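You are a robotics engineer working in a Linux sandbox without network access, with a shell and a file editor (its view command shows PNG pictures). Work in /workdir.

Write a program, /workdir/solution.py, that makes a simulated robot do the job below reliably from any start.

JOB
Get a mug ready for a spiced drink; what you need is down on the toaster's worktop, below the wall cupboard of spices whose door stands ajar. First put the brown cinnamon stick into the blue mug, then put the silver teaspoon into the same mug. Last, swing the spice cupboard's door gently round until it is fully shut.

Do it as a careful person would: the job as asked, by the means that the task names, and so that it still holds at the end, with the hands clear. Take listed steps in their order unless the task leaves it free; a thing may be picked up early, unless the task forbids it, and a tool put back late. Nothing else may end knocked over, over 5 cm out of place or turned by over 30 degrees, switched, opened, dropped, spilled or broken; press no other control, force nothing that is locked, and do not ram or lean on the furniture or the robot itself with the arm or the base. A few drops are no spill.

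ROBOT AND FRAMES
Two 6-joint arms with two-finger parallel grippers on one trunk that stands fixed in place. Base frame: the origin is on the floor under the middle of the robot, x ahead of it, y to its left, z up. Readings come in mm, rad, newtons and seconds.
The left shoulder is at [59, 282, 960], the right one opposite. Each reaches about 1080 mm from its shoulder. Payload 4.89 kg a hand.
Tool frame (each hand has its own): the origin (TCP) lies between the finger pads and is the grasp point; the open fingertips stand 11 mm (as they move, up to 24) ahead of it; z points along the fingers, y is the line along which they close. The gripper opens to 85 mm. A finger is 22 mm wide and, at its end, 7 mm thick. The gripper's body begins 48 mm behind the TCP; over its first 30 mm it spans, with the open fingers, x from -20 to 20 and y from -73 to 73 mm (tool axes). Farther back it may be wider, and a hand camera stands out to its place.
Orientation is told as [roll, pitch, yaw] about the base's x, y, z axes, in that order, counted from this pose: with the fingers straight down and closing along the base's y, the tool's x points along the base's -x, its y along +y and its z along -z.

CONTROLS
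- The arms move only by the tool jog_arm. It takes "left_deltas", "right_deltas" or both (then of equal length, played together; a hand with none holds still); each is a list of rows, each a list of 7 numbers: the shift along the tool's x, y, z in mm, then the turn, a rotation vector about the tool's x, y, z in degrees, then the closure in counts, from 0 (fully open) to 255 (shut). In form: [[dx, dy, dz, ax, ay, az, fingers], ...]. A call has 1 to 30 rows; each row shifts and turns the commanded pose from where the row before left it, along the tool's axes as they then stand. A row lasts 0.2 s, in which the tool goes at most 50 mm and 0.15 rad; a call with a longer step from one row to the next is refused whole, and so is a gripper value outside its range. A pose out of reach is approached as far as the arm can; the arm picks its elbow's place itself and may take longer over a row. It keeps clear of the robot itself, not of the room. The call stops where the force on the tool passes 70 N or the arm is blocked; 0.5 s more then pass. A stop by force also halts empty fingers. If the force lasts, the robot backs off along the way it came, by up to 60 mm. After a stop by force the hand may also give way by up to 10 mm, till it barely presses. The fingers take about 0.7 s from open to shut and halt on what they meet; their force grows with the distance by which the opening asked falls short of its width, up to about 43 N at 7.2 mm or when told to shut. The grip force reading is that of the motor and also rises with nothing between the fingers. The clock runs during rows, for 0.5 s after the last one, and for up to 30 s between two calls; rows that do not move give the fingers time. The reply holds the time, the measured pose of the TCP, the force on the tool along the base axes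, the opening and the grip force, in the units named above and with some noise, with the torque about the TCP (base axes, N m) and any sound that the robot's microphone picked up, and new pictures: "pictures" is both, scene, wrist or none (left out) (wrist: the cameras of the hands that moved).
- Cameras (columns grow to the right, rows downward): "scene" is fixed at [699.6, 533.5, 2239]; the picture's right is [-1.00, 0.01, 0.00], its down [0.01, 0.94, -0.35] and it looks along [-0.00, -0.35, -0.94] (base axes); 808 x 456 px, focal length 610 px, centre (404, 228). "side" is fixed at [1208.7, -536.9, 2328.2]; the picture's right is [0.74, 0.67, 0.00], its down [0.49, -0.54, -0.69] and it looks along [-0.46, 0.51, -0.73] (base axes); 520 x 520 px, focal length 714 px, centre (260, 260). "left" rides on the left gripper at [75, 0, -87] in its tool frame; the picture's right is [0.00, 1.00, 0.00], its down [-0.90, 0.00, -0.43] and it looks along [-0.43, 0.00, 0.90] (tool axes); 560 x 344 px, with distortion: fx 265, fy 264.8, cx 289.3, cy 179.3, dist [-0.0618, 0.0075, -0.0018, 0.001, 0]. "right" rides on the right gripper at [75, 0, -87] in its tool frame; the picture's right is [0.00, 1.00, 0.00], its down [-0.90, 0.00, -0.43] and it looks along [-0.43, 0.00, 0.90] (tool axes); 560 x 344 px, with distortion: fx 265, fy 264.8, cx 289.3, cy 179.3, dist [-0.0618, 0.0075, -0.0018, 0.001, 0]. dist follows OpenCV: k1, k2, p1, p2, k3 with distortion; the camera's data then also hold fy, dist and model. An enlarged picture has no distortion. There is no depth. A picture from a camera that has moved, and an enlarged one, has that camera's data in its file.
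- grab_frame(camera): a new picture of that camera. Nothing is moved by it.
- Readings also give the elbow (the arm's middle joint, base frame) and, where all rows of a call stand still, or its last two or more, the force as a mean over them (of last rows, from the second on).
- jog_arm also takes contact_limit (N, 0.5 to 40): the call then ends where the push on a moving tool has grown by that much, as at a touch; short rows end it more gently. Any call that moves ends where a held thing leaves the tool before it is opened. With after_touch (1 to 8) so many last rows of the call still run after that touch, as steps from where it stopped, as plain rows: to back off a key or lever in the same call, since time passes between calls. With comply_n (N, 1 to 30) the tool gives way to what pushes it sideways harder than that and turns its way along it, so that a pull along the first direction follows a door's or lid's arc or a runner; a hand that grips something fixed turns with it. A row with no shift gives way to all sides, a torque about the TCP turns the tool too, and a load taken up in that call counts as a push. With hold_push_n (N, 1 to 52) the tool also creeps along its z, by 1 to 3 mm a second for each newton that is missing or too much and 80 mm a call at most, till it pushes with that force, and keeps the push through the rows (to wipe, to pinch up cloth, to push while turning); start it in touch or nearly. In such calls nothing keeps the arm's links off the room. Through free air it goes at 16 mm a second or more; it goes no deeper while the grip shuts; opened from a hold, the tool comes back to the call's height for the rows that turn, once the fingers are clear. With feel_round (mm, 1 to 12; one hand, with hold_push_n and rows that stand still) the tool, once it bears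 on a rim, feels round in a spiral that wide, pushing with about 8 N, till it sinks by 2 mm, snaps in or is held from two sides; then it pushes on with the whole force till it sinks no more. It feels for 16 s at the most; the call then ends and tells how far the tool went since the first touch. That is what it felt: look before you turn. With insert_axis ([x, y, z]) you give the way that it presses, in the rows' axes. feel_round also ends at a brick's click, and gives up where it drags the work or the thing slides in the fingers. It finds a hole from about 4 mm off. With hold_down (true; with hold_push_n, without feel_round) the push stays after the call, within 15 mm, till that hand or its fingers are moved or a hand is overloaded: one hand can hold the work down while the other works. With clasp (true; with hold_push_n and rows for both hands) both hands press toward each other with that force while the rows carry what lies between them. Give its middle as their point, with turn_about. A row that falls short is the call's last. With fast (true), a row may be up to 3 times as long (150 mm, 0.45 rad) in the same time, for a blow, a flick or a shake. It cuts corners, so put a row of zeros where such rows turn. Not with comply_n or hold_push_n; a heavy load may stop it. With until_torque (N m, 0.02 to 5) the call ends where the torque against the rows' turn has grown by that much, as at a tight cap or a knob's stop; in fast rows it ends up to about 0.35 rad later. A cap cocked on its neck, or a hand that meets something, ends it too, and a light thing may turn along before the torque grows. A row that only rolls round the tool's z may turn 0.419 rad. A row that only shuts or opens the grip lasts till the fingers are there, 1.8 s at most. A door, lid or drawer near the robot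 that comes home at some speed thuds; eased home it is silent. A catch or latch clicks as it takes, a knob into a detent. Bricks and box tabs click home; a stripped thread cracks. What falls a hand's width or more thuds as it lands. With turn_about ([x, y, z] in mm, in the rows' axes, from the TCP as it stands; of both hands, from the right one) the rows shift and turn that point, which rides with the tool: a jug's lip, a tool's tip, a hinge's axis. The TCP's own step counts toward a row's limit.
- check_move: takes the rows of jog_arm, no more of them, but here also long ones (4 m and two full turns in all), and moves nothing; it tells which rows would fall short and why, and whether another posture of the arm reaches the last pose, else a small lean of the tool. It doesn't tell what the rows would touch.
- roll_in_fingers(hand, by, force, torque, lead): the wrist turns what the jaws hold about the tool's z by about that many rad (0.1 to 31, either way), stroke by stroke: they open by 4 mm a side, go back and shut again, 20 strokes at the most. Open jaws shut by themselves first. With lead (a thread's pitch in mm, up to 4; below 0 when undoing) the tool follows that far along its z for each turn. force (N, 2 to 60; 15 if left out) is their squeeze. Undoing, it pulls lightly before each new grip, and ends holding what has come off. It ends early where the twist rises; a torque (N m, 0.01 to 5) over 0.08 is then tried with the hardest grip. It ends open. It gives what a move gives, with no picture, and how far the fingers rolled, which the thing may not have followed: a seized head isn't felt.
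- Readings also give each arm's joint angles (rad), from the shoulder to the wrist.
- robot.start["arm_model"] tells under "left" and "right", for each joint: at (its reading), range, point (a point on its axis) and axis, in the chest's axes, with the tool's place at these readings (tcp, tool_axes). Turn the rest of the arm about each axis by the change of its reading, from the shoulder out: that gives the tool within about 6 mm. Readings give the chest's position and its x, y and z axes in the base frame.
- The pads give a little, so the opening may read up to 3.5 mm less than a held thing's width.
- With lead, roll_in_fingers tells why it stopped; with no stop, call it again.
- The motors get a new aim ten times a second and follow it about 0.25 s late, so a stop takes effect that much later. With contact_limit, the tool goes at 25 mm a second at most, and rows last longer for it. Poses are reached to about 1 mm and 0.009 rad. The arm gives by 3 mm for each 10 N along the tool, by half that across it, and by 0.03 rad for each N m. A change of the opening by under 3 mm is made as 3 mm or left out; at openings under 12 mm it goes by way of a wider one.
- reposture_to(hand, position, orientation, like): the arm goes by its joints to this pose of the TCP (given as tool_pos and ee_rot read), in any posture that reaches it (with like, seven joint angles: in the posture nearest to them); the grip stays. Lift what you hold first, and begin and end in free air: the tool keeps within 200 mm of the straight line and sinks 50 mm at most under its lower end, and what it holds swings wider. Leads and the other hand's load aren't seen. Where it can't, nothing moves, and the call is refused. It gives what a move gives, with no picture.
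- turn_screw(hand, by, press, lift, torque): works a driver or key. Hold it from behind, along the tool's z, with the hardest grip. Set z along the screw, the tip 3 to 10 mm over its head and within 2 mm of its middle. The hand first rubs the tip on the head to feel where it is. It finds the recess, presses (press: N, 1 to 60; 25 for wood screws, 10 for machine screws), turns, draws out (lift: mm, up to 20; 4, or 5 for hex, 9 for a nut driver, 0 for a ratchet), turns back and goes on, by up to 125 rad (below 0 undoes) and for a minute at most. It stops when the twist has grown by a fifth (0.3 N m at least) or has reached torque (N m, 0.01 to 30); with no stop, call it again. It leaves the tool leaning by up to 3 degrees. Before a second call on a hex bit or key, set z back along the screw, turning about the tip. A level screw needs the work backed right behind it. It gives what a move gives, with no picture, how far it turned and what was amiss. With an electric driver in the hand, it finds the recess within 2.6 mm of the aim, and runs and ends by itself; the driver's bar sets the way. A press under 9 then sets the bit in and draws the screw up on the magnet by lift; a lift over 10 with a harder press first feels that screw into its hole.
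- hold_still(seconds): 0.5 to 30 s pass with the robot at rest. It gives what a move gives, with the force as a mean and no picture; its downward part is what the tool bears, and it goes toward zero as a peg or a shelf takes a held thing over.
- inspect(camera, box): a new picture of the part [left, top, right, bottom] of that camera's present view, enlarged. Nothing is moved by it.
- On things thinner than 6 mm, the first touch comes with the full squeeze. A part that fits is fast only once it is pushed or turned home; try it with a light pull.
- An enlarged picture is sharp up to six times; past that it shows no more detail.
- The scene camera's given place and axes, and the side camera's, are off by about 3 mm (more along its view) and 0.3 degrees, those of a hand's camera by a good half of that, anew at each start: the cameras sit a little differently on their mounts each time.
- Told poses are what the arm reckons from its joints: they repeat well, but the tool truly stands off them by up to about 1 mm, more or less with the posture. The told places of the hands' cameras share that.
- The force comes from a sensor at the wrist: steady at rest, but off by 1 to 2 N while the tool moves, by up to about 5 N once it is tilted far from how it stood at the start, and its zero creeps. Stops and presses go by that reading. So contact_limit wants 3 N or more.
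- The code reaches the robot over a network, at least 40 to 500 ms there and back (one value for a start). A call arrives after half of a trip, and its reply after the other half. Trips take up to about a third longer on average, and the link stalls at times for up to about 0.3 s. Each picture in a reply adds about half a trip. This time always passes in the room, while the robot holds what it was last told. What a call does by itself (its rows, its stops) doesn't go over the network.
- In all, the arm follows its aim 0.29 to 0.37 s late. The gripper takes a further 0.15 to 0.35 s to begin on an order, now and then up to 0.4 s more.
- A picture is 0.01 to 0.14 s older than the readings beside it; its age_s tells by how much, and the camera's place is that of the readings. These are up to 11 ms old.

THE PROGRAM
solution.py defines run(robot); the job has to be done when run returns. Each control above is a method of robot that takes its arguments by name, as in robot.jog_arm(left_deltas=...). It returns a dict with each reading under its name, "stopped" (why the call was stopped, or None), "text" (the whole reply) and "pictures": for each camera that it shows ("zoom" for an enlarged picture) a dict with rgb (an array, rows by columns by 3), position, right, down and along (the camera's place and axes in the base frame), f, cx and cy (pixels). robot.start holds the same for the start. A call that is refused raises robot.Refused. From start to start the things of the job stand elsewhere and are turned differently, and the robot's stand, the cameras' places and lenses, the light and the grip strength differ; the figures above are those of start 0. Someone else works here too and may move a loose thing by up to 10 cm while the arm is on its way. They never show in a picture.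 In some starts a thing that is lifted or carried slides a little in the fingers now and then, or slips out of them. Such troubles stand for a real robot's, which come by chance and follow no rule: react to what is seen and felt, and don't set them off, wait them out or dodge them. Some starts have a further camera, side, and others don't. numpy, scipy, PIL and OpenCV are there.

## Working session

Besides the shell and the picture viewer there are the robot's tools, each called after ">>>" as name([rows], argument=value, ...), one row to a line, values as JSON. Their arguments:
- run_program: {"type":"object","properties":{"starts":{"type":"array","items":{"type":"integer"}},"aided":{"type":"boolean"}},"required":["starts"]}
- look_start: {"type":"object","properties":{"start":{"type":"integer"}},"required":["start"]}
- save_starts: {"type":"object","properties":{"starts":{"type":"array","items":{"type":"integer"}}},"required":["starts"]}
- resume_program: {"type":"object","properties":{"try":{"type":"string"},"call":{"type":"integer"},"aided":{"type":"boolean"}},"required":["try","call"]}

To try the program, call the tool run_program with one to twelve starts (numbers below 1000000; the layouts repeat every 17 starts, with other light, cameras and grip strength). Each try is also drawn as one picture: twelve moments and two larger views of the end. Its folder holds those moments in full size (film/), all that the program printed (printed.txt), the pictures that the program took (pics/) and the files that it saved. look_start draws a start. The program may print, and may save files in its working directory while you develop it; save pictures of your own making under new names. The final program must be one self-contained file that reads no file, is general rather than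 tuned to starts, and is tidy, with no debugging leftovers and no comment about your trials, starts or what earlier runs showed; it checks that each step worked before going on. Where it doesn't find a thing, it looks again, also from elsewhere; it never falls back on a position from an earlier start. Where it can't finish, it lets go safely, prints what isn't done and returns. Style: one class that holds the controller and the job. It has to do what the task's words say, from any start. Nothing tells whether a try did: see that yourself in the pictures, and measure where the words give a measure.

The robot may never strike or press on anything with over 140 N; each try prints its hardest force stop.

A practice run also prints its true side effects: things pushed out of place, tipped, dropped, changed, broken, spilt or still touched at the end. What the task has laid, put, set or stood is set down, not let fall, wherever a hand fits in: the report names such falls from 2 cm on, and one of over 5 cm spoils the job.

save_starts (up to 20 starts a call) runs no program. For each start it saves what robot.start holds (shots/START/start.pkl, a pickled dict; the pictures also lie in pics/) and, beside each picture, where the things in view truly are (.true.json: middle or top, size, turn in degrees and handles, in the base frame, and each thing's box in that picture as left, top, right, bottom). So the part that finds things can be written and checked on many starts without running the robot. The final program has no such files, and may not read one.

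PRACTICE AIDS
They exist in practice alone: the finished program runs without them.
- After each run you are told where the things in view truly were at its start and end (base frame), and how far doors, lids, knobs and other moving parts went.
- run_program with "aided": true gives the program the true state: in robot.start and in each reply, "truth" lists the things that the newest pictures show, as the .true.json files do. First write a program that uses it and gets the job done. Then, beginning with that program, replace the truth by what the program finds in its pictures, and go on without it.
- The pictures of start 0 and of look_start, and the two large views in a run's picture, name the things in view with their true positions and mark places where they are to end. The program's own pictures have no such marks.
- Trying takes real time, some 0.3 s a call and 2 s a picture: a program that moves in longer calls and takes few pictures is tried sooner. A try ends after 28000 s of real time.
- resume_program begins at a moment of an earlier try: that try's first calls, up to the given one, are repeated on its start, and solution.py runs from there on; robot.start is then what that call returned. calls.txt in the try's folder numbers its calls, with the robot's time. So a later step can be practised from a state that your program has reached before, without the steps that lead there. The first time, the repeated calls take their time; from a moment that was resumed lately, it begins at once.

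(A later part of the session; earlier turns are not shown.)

>>> run_program(starts=[5000,5001,5002,5003,5004,5005,5006,5007,5008])

```text
start 5000: the program ran to its end; ended at 175 s after 57 calls; force stops 0; side effects: none; picture: runs/028_start5000/film.png
truly, at the start (base frame, mm): cinnamon stick middle [745.0, 133.0, 914.0], turned 22.0 degrees; tea mug top [795.0, 345.0, 916.0], turned -25.0 degrees; teaspoon middle [631.0, 234.0, 913.0], turned 126.0 degrees; spice cupboard door middle [891.0, 225.0, 1673.0], turned to 35.0 degrees (shut 0.0, open 100.0); blue mug middle [812.0, 337.0, 956.0], turned -25.0 degrees; cooker front right burner knob middle [471.0, 353.0, 818.0], turned to 0.0 degrees (shut 0.0, open 170.0); cooker back right burner knob middle [427.0, 397.0, 818.0], turned to -0.0 degrees (shut 0.0, open 170.0)
truly, at the end (base frame, mm): cinnamon stick middle [805.0, 342.0, 951.0], turned 159.0 degrees; tea mug top [795.0, 345.0, 916.0], turned -25.0 degrees; teaspoon middle [806.0, 342.0, 973.0], turned -13.0 degrees; spice cupboard door middle [968.0, 361.0, 1673.0], turned to -0.0 degrees (shut 0.0, open 100.0); toaster lever middle [1018.0, 404.0, 1036.0], slid to -0.0 (shut 0.0, open 76.0); blue mug middle [812.0, 337.0, 956.0], turned -25.0 degrees
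truly, parts that move: spice cupboard door turns from 0 (shut) to 100 (open) degrees: 35 at the start, -0 to 35 on the way, -0 at the end; cooker front right burner knob turns from 0 (shut) to 170 (open) degrees: 0 at the start, 0 to 0 on the way, 0 at the end; cooker back right burner knob turns from 0 (shut) to 170 (open) degrees: -0 at the start, -0 to -0 on the way, -0 at the end; dishwasher program dial turns from 0 (shut) to 240 (open) degrees: 0 at the start, 0 to 0 on the way, 0 at the end; dishwasher power button slides from 0 (shut) to 2 (open) mm: -0 at the start, -0 to -0 on the way, -0 at the end; cooker back left burner knob turns from 0 (shut) to 170 (open) degrees: -0 at the start, -0 to -0 on the way, -0 at the end; dishwasher start button slides from 0 (shut) to 2 (open) mm: -0 at the start, -0 to -0 on the way, -0 at the end; cooker front left burner knob turns from 0 (shut) to 170 (open) degrees: 0 at the start, 0 to 0 on the way, 0 at the end

start 5001: the program ran to its end; ended at 193 s after 75 calls; force stops 0; side effects: none; picture: runs/028_start5001/film.png
truly, at the start (base frame, mm): cinnamon stick middle [815.0, 297.0, 914.0], turned 105.0 degrees; tea mug top [716.0, 438.0, 916.0], turned 4.0 degrees; teaspoon middle [912.0, 264.0, 913.0], turned 23.0 degrees; spice cupboard door middle [891.0, 225.0, 1673.0], turned to 35.0 degrees (shut 0.0, open 100.0); blue mug middle [734.0, 440.0, 956.0], turned 4.0 degrees; cooker front right burner knob middle [471.0, 353.0, 818.0], turned to 0.0 degrees (shut 0.0, open 170.0); cooker back right burner knob middle [427.0, 397.0, 818.0], turned to -0.0 degrees (shut 0.0, open 170.0)
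truly, at the end (base frame, mm): cinnamon stick middle [716.0, 437.0, 941.0], turned 175.0 degrees; tea mug top [716.0, 438.0, 916.0], turned 4.0 degrees; teaspoon middle [729.0, 443.0, 982.0], turned 5.0 degrees; spice cupboard door middle [968.0, 361.0, 1673.0], turned to -0.0 degrees (shut 0.0, open 100.0); toaster lever middle [1018.0, 404.0, 1036.0], slid to -0.0 (shut 0.0, open 76.0); blue mug middle [734.0, 440.0, 956.0], turned 4.0 degrees
truly, parts that move: spice cupboard door turns from 0 (shut) to 100 (open) degrees: 35 at the start, -0 to 35 on the way, -0 at the end; cooker front right burner knob turns from 0 (shut) to 170 (open) degrees: 0 at the start, 0 to 0 on the way, 0 at the end; cooker back right burner knob turns from 0 (shut) to 170 (open) degrees: -0 at the start, -0 to -0 on the way, -0 at the end; dishwasher program dial turns from 0 (shut) to 240 (open) degrees: 0 at the start, 0 to 0 on the way, 0 at the end; dishwasher power button slides from 0 (shut) to 2 (open) mm: -0 at the start, -0 to -0 on the way, -0 at the end; toaster lever slides from 0 (shut) to 76 (open) mm: -0 at the start, -0 to -0 on the way, -0 at the end; dishwasher start button slides from 0 (shut) to 2 (open) mm: -0 at the start, -0 to -0 on the way, -0 at the end; cooker back left burner knob turns from 0 (shut) to 170 (open) degrees: -0 at the start, -0 to -0 on the way, -0 at the end

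start 5002: the program ran to its end; ended at 153 s after 56 calls; force stops 0; side effects: none; picture: runs/028_start5002/film.png
truly, at the start (base frame, mm): cinnamon stick middle [771.0, 145.0, 914.0], turned 54.0 degrees; tea mug top [544.0, 419.0, 916.0], turned -73.0 degrees; teaspoon middle [665.0, 238.0, 913.0], turned 28.0 degrees; spice cupboard door middle [820.0, 295.0, 1673.0], turned to 35.0 degrees (shut 0.0, open 100.0); blue mug middle [550.0, 401.0, 956.0], turned -73.0 degrees; cooker front right burner knob middle [400.0, 424.0, 818.0], turned to 0.0 degrees (shut 0.0, open 170.0)
truly, at the end (base frame, mm): cinnamon stick middle [555.0, 420.0, 950.0], turned 170.0 degrees; teaspoon middle [553.0, 426.0, 973.0], turned 40.0 degrees; spice cupboard door middle [897.0, 432.0, 1673.0], turned to -0.0 degrees (shut 0.0, open 100.0); toaster lever middle [947.0, 474.0, 1036.0], slid to -0.0 (shut 0.0, open 76.0)
truly, parts that move: spice cupboard door turns from 0 (shut) to 100 (open) degrees: 35 at the start, -0 to 35 on the way, -0 at the end; cooker front right burner knob turns from 0 (shut) to 170 (open) degrees: 0 at the start, 0 to 0 on the way, 0 at the end; cooker back right burner knob turns from 0 (shut) to 170 (open) degrees: -0 at the start, -0 to -0 on the way, -0 at the end; dishwasher program dial turns from 0 (shut) to 240 (open) degrees: 0 at the start, 0 to 0 on the way, 0 at the end; toaster lever slides from 0 (shut) to 76 (open) mm: -0 at the start, -0 to -0 on the way, -0 at the end; dishwasher start button slides from 0 (shut) to 2 (open) mm: -0 at the start, -0 to -0 on the way, -0 at the end; toaster browning dial turns from 0 (shut) to 250 (open) degrees: 100 at the start, 100 to 100 on the way, 100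 at the end; cooker back left burner knob turns from 0 (shut) to 170 (open) degrees: -0 at the start, -0 to -0 on the way, -0 at the end

start 5003: the program ran to its end; ended at 143 s after 52 calls; force stops 0; side effects: none; picture: runs/028_start5003/film.png
truly, at the start (base frame, mm): cinnamon stick middle [839.0, 60.0, 914.0], turned 71.0 degrees; teaspoon middle [711.0, 205.0, 913.0], turned -135.0 degrees; spice cupboard door middle [855.0, 260.0, 1673.0], turned to 35.0 degrees (shut 0.0, open 100.0); blue mug middle [594.0, 403.0, 956.0], turned 136.0 degrees; cooker front right burner knob middle [435.0, 389.0, 818.0], turned to 0.0 degrees (shut 0.0, open 170.0)
truly, at the end (base frame, mm): cinnamon stick middle [608.0, 389.0, 940.0], turned -6.0 degrees; teaspoon middle [622.0, 391.0, 982.0], turned 1.0 degrees; spice cupboard door middle [933.0, 397.0, 1673.0], turned to -0.0 degrees (shut 0.0, open 100.0); toaster lever middle [982.0, 439.0, 1036.0], slid to -0.0 (shut 0.0, open 76.0); blue mug middle [594.0, 403.0, 956.0], turned 136.0 degrees
truly, parts that move: spice cupboard door turns from 0 (shut) to 100 (open) degrees: 35 at the start, -0 to 35 on the way, -0 at the end; cooker front right burner knob turns from 0 (shut) to 170 (open) degrees: 0 at the start, 0 to 0 on the way, 0 at the end; dishwasher power button slides from 0 (shut) to 2 (open) mm: -0 at the start, -0 to -0 on the way, -0 at the end; dishwasher program dial turns from 0 (shut) to 240 (open) degrees: 0 at the start, 0 to 0 on the way, 0 at the end; cooker back right burner knob turns from 0 (shut) to 170 (open) degrees: -0 at the start, -0 to -0 on the way, -0 at the end; cooker back left burner knob turns from 0 (shut) to 170 (open) degrees: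 -0 at the start, -0 to -0 on the way, -0 at the end; toaster lever slides from 0 (shut) to 76 (open) mm: -0 at the start, -0 to -0 on the way, -0 at the end; dishwasher start button slides from 0 (shut) to 2 (open) mm: -0 at the start, -0 to -0 on the way, -0 at the end

start 5004: the program ran to its end; ended at 185 s after 65 calls; force stops 0; side effects: none; picture: runs/028_start5004/film.png
truly, at the start (base frame, mm): cinnamon stick middle [727.0, 315.0, 914.0], turned -55.0 degrees; teaspoon middle [777.0, 160.0, 913.0], turned -150.0 degrees; spice cupboard door middle [855.0, 260.0, 1673.0], turned to 35.0 degrees (shut 0.0, open 100.0); blue mug middle [698.0, 460.0, 956.0], turned 27.0 degrees; cooker front right burner knob middle [435.0, 389.0, 818.0], turned to 0.0 degrees (shut 0.0, open 170.0)
truly, at the end (base frame, mm): cinnamon stick middle [691.0, 452.0, 950.0], turned 3.0 degrees; teaspoon middle [696.0, 452.0, 975.0], turned 4.0 degrees; spice cupboard door middle [933.0, 397.0, 1673.0], turned to -0.0 degrees (shut 0.0, open 100.0); toaster lever middle [982.0, 439.0, 1036.0], slid to -0.0 (shut 0.0, open 76.0); blue mug middle [698.0, 460.0, 956.0], turned 27.0 degrees
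truly, parts that move: spice cupboard door turns from 0 (shut) to 100 (open) degrees: 35 at the start, -0 to 35 on the way, -0 at the end; cooker front right burner knob turns from 0 (shut) to 170 (open) degrees: 0 at the start, 0 to 0 on the way, 0 at the end; dishwasher program dial turns from 0 (shut) to 240 (open) degrees: 0 at the start, 0 to 0 on the way, 0 at the end; dishwasher power button slides from 0 (shut) to 2 (open) mm: -0 at the start, -0 to -0 on the way, -0 at the end; cooker back right burner knob turns from 0 (shut) to 170 (open) degrees: -0 at the start, -0 to -0 on the way, -0 at the end; dishwasher start button slides from 0 (shut) to 2 (open) mm: -0 at the start, -0 to -0 on the way, -0 at the end; cooker back left burner knob turns from 0 (shut) to 170 (open) degrees: -0 at the start, -0 to -0 on the way, -0 at the end; cooker front left burner knob turns from 0 (shut) to 170 (open) degrees: 0 at the start, 0 to 0 on the way, 0 at the end

start 5005: the program ran to its end; ended at 153 s after 56 calls; force stops 0; side effects: none; picture: runs/028_start5005/film.png
truly, at the start (base frame, mm): cinnamon stick middle [844.0, 320.0, 914.0], turned -19.0 degrees; tea mug top [680.0, 433.0, 916.0], turned 176.0 degrees; teaspoon middle [796.0, 204.0, 913.0], turned 130.0 degrees; spice cupboard door middle [820.0, 295.0, 1673.0], turned to 35.0 degrees (shut 0.0, open 100.0); blue mug middle [661.0, 435.0, 956.0], turned 176.0 degrees; cooker front right burner knob middle [400.0, 424.0, 818.0], turned to 0.0 degrees (shut 0.0, open 170.0)
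truly, at the end (base frame, mm): cinnamon stick middle [680.0, 434.0, 941.0], turned 165.0 degrees; teaspoon middle [695.0, 434.0, 982.0], turned 2.0 degrees; spice cupboard door middle [897.0, 432.0, 1673.0], turned to -0.0 degrees (shut 0.0, open 100.0); blue mug middle [661.0, 435.0, 956.0], turned 176.0 degrees; toaster lever middle [947.0, 474.0, 1036.0], slid to -0.0 (shut 0.0, open 76.0)
truly, parts that move: spice cupboard door turns from 0 (shut) to 100 (open) degrees: 35 at the start, -0 to 35 on the way, -0 at the end; cooker front right burner knob turns from 0 (shut) to 170 (open) degrees: 0 at the start, 0 to 0 on the way, 0 at the end; dishwasher program dial turns from 0 (shut) to 240 (open) degrees: 0 at the start, 0 to 0 on the way, 0 at the end; toaster browning dial turns from 0 (shut) to 250 (open) degrees: 100 at the start, 100 to 100 on the way, 100 at the end; dishwasher start button slides from 0 (shut) to 2 (open) mm: -0 at the start, -0 to -0 on the way, -0 at the end; cooker back right burner knob turns from 0 (shut) to 170 (open) degrees: -0 at the start, -0 to -0 on the way, -0 at the end; toaster lever slides from 0 (shut) to 76 (open) mm: -0 at the start, -0 to -0 on the way, -0 at the end

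start 5006: the program ran to its end; ended at 163 s after 55 calls; force stops 0; side effects: none; picture: runs/028_start5006/film.png
truly, at the start (base frame, mm): cinnamon stick middle [603.0, 269.0, 914.0], turned 39.0 degrees; tea mug top [677.0, 494.0, 916.0], turned -176.0 degrees; teaspoon middle [760.0, 224.0, 913.0], turned -35.0 degrees; spice cupboard door middle [820.0, 295.0, 1673.0], turned to 35.0 degrees (shut 0.0, open 100.0); blue mug middle [658.0, 493.0, 956.0], turned -176.0 degrees; cooker front right burner knob middle [400.0, 424.0, 818.0], turned to 0.0 degrees (shut 0.0, open 170.0)
truly, at the end (base frame, mm): cinnamon stick middle [690.0, 495.0, 951.0], turned -173.0 degrees; teaspoon middle [691.0, 496.0, 974.0], turned 11.0 degrees; spice cupboard door middle [897.0, 432.0, 1673.0], turned to -0.0 degrees (shut 0.0, open 100.0); blue mug middle [658.0, 493.0, 956.0], turned -176.0 degrees; toaster lever middle [947.0, 474.0, 1036.0], slid to -0.0 (shut 0.0, open 76.0)
truly, parts that move: spice cupboard door turns from 0 (shut) to 100 (open) degrees: 35 at the start, -0 to 35 on the way, -0 at the end; cooker front right burner knob turns from 0 (shut) to 170 (open) degrees: 0 at the start, 0 to 0 on the way, 0 at the end; toaster lever slides from 0 (shut) to 76 (open) mm: -0 at the start, -0 to -0 on the way, -0 at the end; dishwasher program dial turns from 0 (shut) to 240 (open) degrees: 0 at the start, 0 to 0 on the way, 0 at the end; cooker back right burner knob turns from 0 (shut) to 170 (open) degrees: -0 at the start, -0 to -0 on the way, -0 at the end; dishwasher start button slides from 0 (shut) to 2 (open) mm: -0 at the start, -0 to -0 on the way, -0 at the end; cooker back left burner knob turns from 0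 (shut) to 170 (open) degrees: -0 at the start, -0 to -0 on the way, -0 at the end; toaster browning dial turns from 0 (shut) to 250 (open) degrees: 100 at the start, 100 to 100 on the way, 100 at the end

start 5007: the program ran to its end; ended at 193 s after 66 calls; force stops 0; side effects: none; picture: runs/028_start5007/film.png
truly, at the start (base frame, mm): cinnamon stick middle [959.0, 71.0, 914.0], turned 25.0 degrees; tea mug top [824.0, 290.0, 916.0], turned 67.0 degrees; teaspoon middle [715.0, 194.0, 913.0], turned 12.0 degrees; spice cupboard door middle [891.0, 225.0, 1673.0], turned to 35.0 degrees (shut 0.0, open 100.0); cooker front right burner knob middle [471.0, 353.0, 818.0], turned to 0.0 degrees (shut 0.0, open 170.0); blue mug middle [832.0, 307.0, 956.0], turned 67.0 degrees; cooker back right burner knob middle [427.0, 397.0, 818.0], turned to -0.0 degrees (shut 0.0, open 170.0)
truly, at the end (base frame, mm): cinnamon stick middle [825.0, 290.0, 941.0], turned -37.0 degrees; tea mug top [825.0, 290.0, 916.0], turned 67.0 degrees; teaspoon middle [836.0, 292.0, 974.0], turned 12.0 degrees; spice cupboard door middle [968.0, 361.0, 1673.0], turned to -0.0 degrees (shut 0.0, open 100.0); toaster lever middle [1018.0, 404.0, 1036.0], slid to -0.0 (shut 0.0, open 76.0); blue mug middle [832.0, 307.0, 956.0], turned 67.0 degrees
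truly, parts that move: spice cupboard door turns from 0 (shut) to 100 (open) degrees: 35 at the start, -0 to 35 on the way, -0 at the end; cooker front right burner knob turns from 0 (shut) to 170 (open) degrees: 0 at the start, 0 to 0 on the way, 0 at the end; cooker back right burner knob turns from 0 (shut) to 170 (open) degrees: -0 at the start, -0 to -0 on the way, -0 at the end; dishwasher program dial turns from 0 (shut) to 240 (open) degrees: 0 at the start, 0 to 0 on the way, 0 at the end; dishwasher power button slides from 0 (shut) to 2 (open) mm: -0 at the start, -0 to -0 on the way, -0 at the end; dishwasher start button slides from 0 (shut) to 2 (open) mm: -0 at the start, -0 to -0 on the way, -0 at the end; cooker front left burner knob turns from 0 (shut) to 170 (open) degrees: 0 at the start, 0 to 0 on the way, 0 at the end; toaster lever slides from 0 (shut) to 76 (open) mm: -0 at the start, -0 to -0 on the way, -0 at the end

start 5008: the program ran to its end; ended at 209 s after 67 calls; force stops 0; side effects: none; picture: runs/028_start5008/film.png
truly, at the start (base frame, mm): cinnamon stick middle [675.0, 231.0, 914.0], turned 65.0 degrees; tea mug top [675.0, 350.0, 916.0], turned -129.0 degrees; teaspoon middle [878.0, 227.0, 913.0], turned 27.0 degrees; spice cupboard door middle [855.0, 260.0, 1673.0], turned to 35.0 degrees (shut 0.0, open 100.0); blue mug middle [664.0, 336.0, 956.0], turned -129.0 degrees; cooker front right burner knob middle [435.0, 389.0, 818.0], turned to 0.0 degrees (shut 0.0, open 170.0)
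truly, at the end (base frame, mm): cinnamon stick middle [688.0, 352.0, 951.0], turned 172.0 degrees; tea mug top [675.0, 350.0, 916.0], turned -129.0 degrees; teaspoon middle [686.0, 347.0, 973.0], turned -12.0 degrees; spice cupboard door middle [933.0, 397.0, 1673.0], turned to -0.0 degrees (shut 0.0, open 100.0); blue mug middle [664.0, 336.0, 956.0], turned -129.0 degrees; toaster lever middle [982.0, 439.0, 1036.0], slid to -0.0 (shut 0.0, open 76.0)
truly, parts that move: spice cupboard door turns from 0 (shut) to 100 (open) degrees: 35 at the start, -0 to 35 on the way, -0 at the end; cooker front right burner knob turns from 0 (shut) to 170 (open) degrees: 0 at the start, 0 to 0 on the way, 0 at the end; dishwasher program dial turns from 0 (shut) to 240 (open) degrees: 0 at the start, 0 to 0 on the way, 0 at the end; dishwasher power button slides from 0 (shut) to 2 (open) mm: -0 at the start, -0 to -0 on the way, -0 at the end; cooker back right burner knob turns from 0 (shut) to 170 (open) degrees: -0 at the start, -0 to -0 on the way, -0 at the end; cooker back left burner knob turns from 0 (shut) to 170 (open) degrees: -0 at the start, -0 to -0 on the way, -0 at the end; dishwasher start button slides from 0 (shut) to 2 (open) mm: -0 at the start, -0 to -0 on the way, -0 at the end; cooker front left burner knob turns from 0 (shut) to 170 (open) degrees: 0 at the start, 0 to 0 on the way, 0 at the end
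```

```bash
cd /workdir && cmp main.py solution.py && echo same
```

```text
same
```

>>> run_program(starts=[5009,5010,5011,5012,5013,5014,5015,5016])

```text
start 5009: the program ran to its end; ended at 209 s after 71 calls; force stops 0; side effects: none; picture: runs/029_start5009/film.png
truly, at the start (base frame, mm): cinnamon stick middle [723.0, 305.0, 914.0], turned 165.0 degrees; teaspoon middle [848.0, 141.0, 913.0], turned -104.0 degrees; spice cupboard door middle [820.0, 295.0, 1673.0], turned to 35.0 degrees (shut 0.0, open 100.0); blue mug middle [658.0, 524.0, 956.0], turned 6.0 degrees; cooker front right burner knob middle [400.0, 424.0, 818.0], turned to 0.0 degrees (shut 0.0, open 170.0)
truly, at the end (base frame, mm): cinnamon stick middle [660.0, 522.0, 954.0], turned -5.0 degrees; teaspoon middle [646.0, 522.0, 983.0], turned -180.0 degrees; spice cupboard door middle [897.0, 432.0, 1673.0], turned to -0.0 degrees (shut 0.0, open 100.0); toaster lever middle [947.0, 474.0, 1036.0], slid to -0.0 (shut 0.0, open 76.0); blue mug middle [658.0, 524.0, 956.0], turned 6.0 degrees
truly, parts that move: spice cupboard door turns from 0 (shut) to 100 (open) degrees: 35 at the start, -0 to 35 on the way, -0 at the end; cooker front right burner knob turns from 0 (shut) to 170 (open) degrees: 0 at the start, 0 to 0 on the way, 0 at the end; toaster lever slides from 0 (shut) to 76 (open) mm: -0 at the start, -0 to -0 on the way, -0 at the end; cooker back right burner knob turns from 0 (shut) to 170 (open) degrees: -0 at the start, -0 to -0 on the way, -0 at the end; dishwasher start button slides from 0 (shut) to 2 (open) mm: -0 at the start, -0 to -0 on the way, -0 at the end; toaster browning dial turns from 0 (shut) to 250 (open)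 degrees: 100 at the start, 100 to 100 on the way, 100 at the end; dishwasher program dial turns from 0 (shut) to 240 (open) degrees: 0 at the start, 0 to 0 on the way, 0 at the end; toaster cancel button slides from 0 (shut) to 2 (open) mm: -0 at the start, -0 to -0 on the way, -0 at the end

start 5010: the program ran to its end; ended at 174 s after 55 calls; force stops 0; side effects: none; picture: runs/029_start5010/film.png
truly, at the start (base frame, mm): cinnamon stick middle [579.0, 295.0, 914.0], turned -34.0 degrees; tea mug top [713.0, 349.0, 916.0], turned -42.0 degrees; teaspoon middle [833.0, 236.0, 913.0], turned 71.0 degrees; spice cupboard door middle [820.0, 295.0, 1673.0], turned to 35.0 degrees (shut 0.0, open 100.0); blue mug middle [727.0, 336.0, 956.0], turned -42.0 degrees; cooker front right burner knob middle [400.0, 424.0, 818.0], turned to 0.0 degrees (shut 0.0, open 170.0)
truly, at the end (base frame, mm): cinnamon stick middle [722.0, 343.0, 950.0], turned -40.0 degrees; tea mug top [713.0, 349.0, 916.0], turned -42.0 degrees; teaspoon middle [725.0, 340.0, 975.0], turned -37.0 degrees; spice cupboard door middle [897.0, 432.0, 1673.0], turned to -0.0 degrees (shut 0.0, open 100.0); toaster lever middle [947.0, 474.0, 1036.0], slid to -0.0 (shut 0.0, open 76.0); blue mug middle [727.0, 336.0, 956.0], turned -42.0 degrees
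truly, parts that move: spice cupboard door turns from 0 (shut) to 100 (open) degrees: 35 at the start, -0 to 35 on the way, -0 at the end; cooker front right burner knob turns from 0 (shut) to 170 (open) degrees: 0 at the start, 0 to 0 on the way, 0 at the end; toaster lever slides from 0 (shut) to 76 (open) mm: -0 at the start, -0 to -0 on the way, -0 at the end; dishwasher program dial turns from 0 (shut) to 240 (open) degrees: 0 at the start, 0 to 0 on the way, 0 at the end; cooker back right burner knob turns from 0 (shut) to 170 (open) degrees: -0 at the start, -0 to -0 on the way, -0 at the end; dishwasher start button slides from 0 (shut) to 2 (open) mm: -0 at the start, -0 to -0 on the way, -0 at the end; cooker back left burner knob turns from 0 (shut) to 170 (open) degrees: -0 at the start, -0 to -0 on the way, -0 at the end

start 5011: the program ran to its end; ended at 172 s after 59 calls; force stops 0; side effects: none; picture: runs/029_start5011/film.png
truly, at the start (base frame, mm): cinnamon stick middle [790.0, 226.0, 914.0], turned -67.0 degrees; tea mug top [726.0, 449.0, 916.0], turned 142.0 degrees; teaspoon middle [677.0, 275.0, 913.0], turned 51.0 degrees; spice cupboard door middle [855.0, 260.0, 1673.0], turned to 35.0 degrees (shut 0.0, open 100.0); blue mug middle [712.0, 461.0, 956.0], turned 142.0 degrees; cooker front right burner knob middle [435.0, 389.0, 818.0], turned to 0.0 degrees (shut 0.0, open 170.0)
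truly, at the end (base frame, mm): cinnamon stick middle [727.0, 449.0, 940.0], turned -180.0 degrees; tea mug top [726.0, 449.0, 916.0], turned 142.0 degrees; teaspoon middle [740.0, 446.0, 982.0], turned -7.0 degrees; spice cupboard door middle [933.0, 397.0, 1673.0], turned to -0.0 degrees (shut 0.0, open 100.0); toaster lever middle [982.0, 439.0, 1036.0], slid to -0.0 (shut 0.0, open 76.0); blue mug middle [712.0, 461.0, 956.0], turned 142.0 degrees
truly, parts that move: spice cupboard door turns from 0 (shut) to 100 (open) degrees: 35 at the start, -0 to 35 on the way, -0 at the end; cooker front right burner knob turns from 0 (shut) to 170 (open) degrees: 0 at the start, 0 to 0 on the way, 0 at the end; dishwasher program dial turns from 0 (shut) to 240 (open) degrees: 0 at the start, 0 to 0 on the way, 0 at the end; dishwasher power button slides from 0 (shut) to 2 (open) mm: -0 at the start, -0 to -0 on the way, -0 at the end; cooker back right burner knob turns from 0 (shut) to 170 (open) degrees: -0 at the start, -0 to -0 on the way, -0 at the end; toaster lever slides from 0 (shut) to 76 (open) mm: -0 at the start, -0 to -0 on the way, -0 at the end; dishwasher start button slides from 0 (shut) to 2 (open) mm: -0 at the start, -0 to -0 on the way, -0 at the end; cooker back left burner knob turns from 0 (shut) to 170 (open) degrees: -0 at the start, -0 to -0 on the way, -0 at the end

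start 5012: the program ran to its end; ended at 544 s after 185 calls; force stops 0; side effects: none; picture: runs/029_start5012/film.png
truly, at the start (base frame, mm): cinnamon stick middle [737.0, 420.0, 914.0], turned -158.0 degrees; tea mug top [676.0, 225.0, 916.0], turned 156.0 degrees; teaspoon middle [844.0, 144.0, 913.0], turned -24.0 degrees; spice cupboard door middle [820.0, 295.0, 1673.0], turned to 35.0 degrees (shut 0.0, open 100.0); blue mug middle [659.0, 232.0, 956.0], turned 156.0 degrees; cooker front right burner knob middle [400.0, 424.0, 818.0], turned to 0.0 degrees (shut 0.0, open 170.0)
truly, at the end (base frame, mm): cinnamon stick middle [677.0, 224.0, 940.0], turned -11.0 degrees; tea mug top [677.0, 225.0, 916.0], turned 155.0 degrees; teaspoon middle [693.0, 226.0, 982.0], turned -17.0 degrees; spice cupboard door middle [897.0, 432.0, 1673.0], turned to -0.0 degrees (shut 0.0, open 100.0); toaster lever middle [947.0, 474.0, 1036.0], slid to -0.0 (shut 0.0, open 76.0)
truly, parts that move: spice cupboard door turns from 0 (shut) to 100 (open) degrees: 35 at the start, -0 to 35 on the way, -0 at the end; cooker front right burner knob turns from 0 (shut) to 170 (open) degrees: 0 at the start, 0 to 0 on the way, 0 at the end; dishwasher program dial turns from 0 (shut) to 240 (open) degrees: 0 at the start, 0 to 0 on the way, 0 at the end; dishwasher start button slides from 0 (shut) to 2 (open) mm: -0 at the start, -0 to -0 on the way, -0 at the end; toaster lever slides from 0 (shut) to 76 (open) mm: -0 at the start, -0 to -0 on the way, -0 at the end; cooker back right burner knob turns from 0 (shut) to 170 (open) degrees: -0 at the start, -0 to -0 on the way, -0 at the end; toaster cancel button slides from 0 (shut) to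 2 (open) mm: -0 at the start, -0 to -0 on the way, -0 at the end; toaster browning dial turns from 0 (shut) to 250 (open) degrees: 100 at the start, 100 to 100 on the way, 100 at the end

start 5013: the program ran to its end; ended at 183 s after 61 calls; force stops 0; side effects: none; picture: runs/029_start5013/film.png
truly, at the start (base frame, mm): cinnamon stick middle [815.0, 209.0, 914.0], turned -50.0 degrees; teaspoon middle [693.0, 245.0, 913.0], turned -104.0 degrees; spice cupboard door middle [855.0, 260.0, 1673.0], turned to 35.0 degrees (shut 0.0, open 100.0); blue mug middle [752.0, 436.0, 956.0], turned 133.0 degrees; cooker front right burner knob middle [435.0, 389.0, 818.0], turned to 0.0 degrees (shut 0.0, open 170.0)
truly, at the end (base frame, mm): cinnamon stick middle [776.0, 422.0, 951.0], turned 180.0 degrees; teaspoon middle [778.0, 422.0, 974.0], turned -1.0 degrees; spice cupboard door middle [933.0, 397.0, 1673.0], turned to -0.0 degrees (shut 0.0, open 100.0); toaster lever middle [982.0, 439.0, 1036.0], slid to -0.0 (shut 0.0, open 76.0); blue mug middle [752.0, 436.0, 956.0], turned 133.0 degrees
truly, parts that move: spice cupboard door turns from 0 (shut) to 100 (open) degrees: 35 at the start, -0 to 35 on the way, -0 at the end; cooker front right burner knob turns from 0 (shut) to 170 (open) degrees: 0 at the start, 0 to 0 on the way, 0 at the end; dishwasher program dial turns from 0 (shut) to 240 (open) degrees: 0 at the start, 0 to 0 on the way, 0 at the end; dishwasher power button slides from 0 (shut) to 2 (open) mm: -0 at the start, -0 to -0 on the way, -0 at the end; dishwasher start button slides from 0 (shut) to 2 (open) mm: -0 at the start, -0 to -0 on the way, -0 at the end; cooker back right burner knob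 turns from 0 (shut) to 170 (open) degrees: -0 at the start, -0 to -0 on the way, -0 at the end; cooker back left burner knob turns from 0 (shut) to 170 (open) degrees: -0 at the start, -0 to -0 on the way, -0 at the end; toaster lever slides from 0 (shut) to 76 (open) mm: -0 at the start, -0 to -0 on the way, -0 at the end

start 5014: the program ran to its end; ended at 185 s after 70 calls; force stops 0; side effects: none; picture: runs/029_start5014/film.png
truly, at the start (base frame, mm): cinnamon stick middle [817.0, 195.0, 914.0], turned 160.0 degrees; tea mug top [773.0, 416.0, 916.0], turned -56.0 degrees; teaspoon middle [675.0, 358.0, 913.0], turned -18.0 degrees; spice cupboard door middle [855.0, 260.0, 1673.0], turned to 35.0 degrees (shut 0.0, open 100.0); blue mug middle [783.0, 401.0, 956.0], turned -56.0 degrees; cooker front right burner knob middle [435.0, 389.0, 818.0], turned to 0.0 degrees (shut 0.0, open 170.0)
truly, at the end (base frame, mm): cinnamon stick middle [783.0, 416.0, 950.0], turned 1.0 degrees; teaspoon middle [784.0, 417.0, 973.0], turned 4.0 degrees; spice cupboard door middle [933.0, 397.0, 1673.0], turned to -0.0 degrees (shut 0.0, open 100.0); blue mug middle [783.0, 401.0, 956.0], turned -56.0 degrees; toaster lever middle [982.0, 439.0, 1036.0], slid to -0.0 (shut 0.0, open 76.0)
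truly, parts that move: spice cupboard door turns from 0 (shut) to 100 (open) degrees: 35 at the start, 0 to 35 on the way, -0 at the end; cooker front right burner knob turns from 0 (shut) to 170 (open) degrees: 0 at the start, 0 to 0 on the way, 0 at the end; toaster lever slides from 0 (shut) to 76 (open) mm: -0 at the start, -0 to -0 on the way, -0 at the end; dishwasher program dial turns from 0 (shut) to 240 (open) degrees: 0 at the start, 0 to 0 on the way, 0 at the end; dishwasher power button slides from 0 (shut) to 2 (open) mm: -0 at the start, -0 to -0 on the way, -0 at the end; dishwasher start button slides from 0 (shut) to 2 (open) mm: -0 at the start, -0 to -0 on the way, -0 at the end

start 5015: the program ran to its end; ended at 128 s after 51 calls; force stops 0; side effects: none; picture: runs/029_start5015/film.png
truly, at the start (base frame, mm): cinnamon stick middle [743.0, 391.0, 914.0], turned 142.0 degrees; tea mug top [632.0, 356.0, 916.0], turned -6.0 degrees; teaspoon middle [750.0, 197.0, 913.0], turned 33.0 degrees; spice cupboard door middle [891.0, 225.0, 1673.0], turned to 35.0 degrees (shut 0.0, open 100.0); blue mug middle [651.0, 354.0, 956.0], turned -6.0 degrees; cooker front right burner knob middle [471.0, 353.0, 818.0], turned to 0.0 degrees (shut 0.0, open 170.0); cooker back right burner knob middle [427.0, 397.0, 818.0], turned to -0.0 degrees (shut 0.0, open 170.0)
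truly, at the end (base frame, mm): cinnamon stick middle [633.0, 356.0, 941.0], turned 173.0 degrees; teaspoon middle [646.0, 355.0, 981.0], turned -8.0 degrees; spice cupboard door middle [968.0, 361.0, 1673.0], turned to -0.0 degrees (shut 0.0, open 100.0); toaster lever middle [1018.0, 404.0, 1036.0], slid to -0.0 (shut 0.0, open 76.0)
truly, parts that move: spice cupboard door turns from 0 (shut) to 100 (open) degrees: 35 at the start, -0 to 35 on the way, -0 at the end; cooker front right burner knob turns from 0 (shut) to 170 (open) degrees: 0 at the start, 0 to 0 on the way, 0 at the end; cooker back right burner knob turns from 0 (shut) to 170 (open) degrees: -0 at the start, -0 to -0 on the way, -0 at the end; dishwasher power button slides from 0 (shut) to 2 (open) mm: -0 at the start, -0 to -0 on the way, -0 at the end; dishwasher program dial turns from 0 (shut) to 240 (open) degrees: 0 at the start, 0 to 0 on the way, 0 at the end; cooker back left burner knob turns from 0 (shut) to 170 (open) degrees: -0 at the start, -0 to -0 on the way, -0 at the end; cooker front left burner knob turns from 0 (shut) to 170 (open) degrees: 0 at the start, 0 to 0 on the way, 0 at the end; dishwasher start button slides from 0 (shut) to 2 (open) mm: -0 at the start, -0 to -0 on the way, -0 at the end

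start 5016: the program ran to its end; ended at 162 s after 57 calls; force stops 0; side effects: none; picture: runs/029_start5016/film.png
truly, at the start (base frame, mm): cinnamon stick middle [832.0, 102.0, 914.0], turned 38.0 degrees; tea mug top [728.0, 317.0, 916.0], turned 30.0 degrees; teaspoon middle [916.0, 168.0, 913.0], turned 102.0 degrees; spice cupboard door middle [891.0, 225.0, 1673.0], turned to 35.0 degrees (shut 0.0, open 100.0); blue mug middle [744.0, 327.0, 956.0], turned 30.0 degrees; cooker front right burner knob middle [471.0, 353.0, 818.0], turned to 0.0 degrees (shut 0.0, open 170.0); cooker back right burner knob middle [427.0, 397.0, 818.0], turned to -0.0 degrees (shut 0.0, open 170.0)
truly, at the end (base frame, mm): cinnamon stick middle [739.0, 311.0, 951.0], turned 143.0 degrees; teaspoon middle [744.0, 317.0, 975.0], turned -9.0 degrees; spice cupboard door middle [968.0, 361.0, 1673.0], turned to -0.0 degrees (shut 0.0, open 100.0); blue mug middle [744.0, 327.0, 956.0], turned 30.0 degrees; toaster lever middle [1018.0, 404.0, 1036.0], slid to -0.0 (shut 0.0, open 76.0)
truly, parts that move: spice cupboard door turns from 0 (shut) to 100 (open) degrees: 35 at the start, -0 to 35 on the way, -0 at the end; cooker front right burner knob turns from 0 (shut) to 170 (open) degrees: 0 at the start, 0 to 0 on the way, 0 at the end; cooker back right burner knob turns from 0 (shut) to 170 (open) degrees: -0 at the start, -0 to -0 on the way, -0 at the end; toaster lever slides from 0 (shut) to 76 (open) mm: -0 at the start, -0 to -0 on the way, -0 at the end; dishwasher program dial turns from 0 (shut) to 240 (open) degrees: 0 at the start, 0 to 0 on the way, 0 at the end; dishwasher power button slides from 0 (shut) to 2 (open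) mm: -0 at the start, -0 to -0 on the way, -0 at the end; dishwasher start button slides from 0 (shut) to 2 (open) mm: -0 at the start, -0 to -0 on the way, -0 at the end; cooker back left burner knob turns from 0 (shut) to 170 (open) degrees: -0 at the start, -0 to -0 on the way, -0 at the end
```

```bash
cd /workdir && cmp main.py solution.py && wc -l solution.py && ls runs | tail -30
```

```text
1030 solution.py
026_start3013
026_start3014
026_start3015
026_start3016
027_start4000
027_start4001
027_start4002
027_start4003
027_start4004
027_start4005
027_start4006
027_start4007
027_start4008
028_start5000
028_start5001
028_start5002
028_start5003
028_start5004
028_start5005
028_start5006
028_start5007
028_start5008
029_start5009
029_start5010
029_start5011
029_start5012
029_start5013
029_start5014
029_start5015
029_start5016
```

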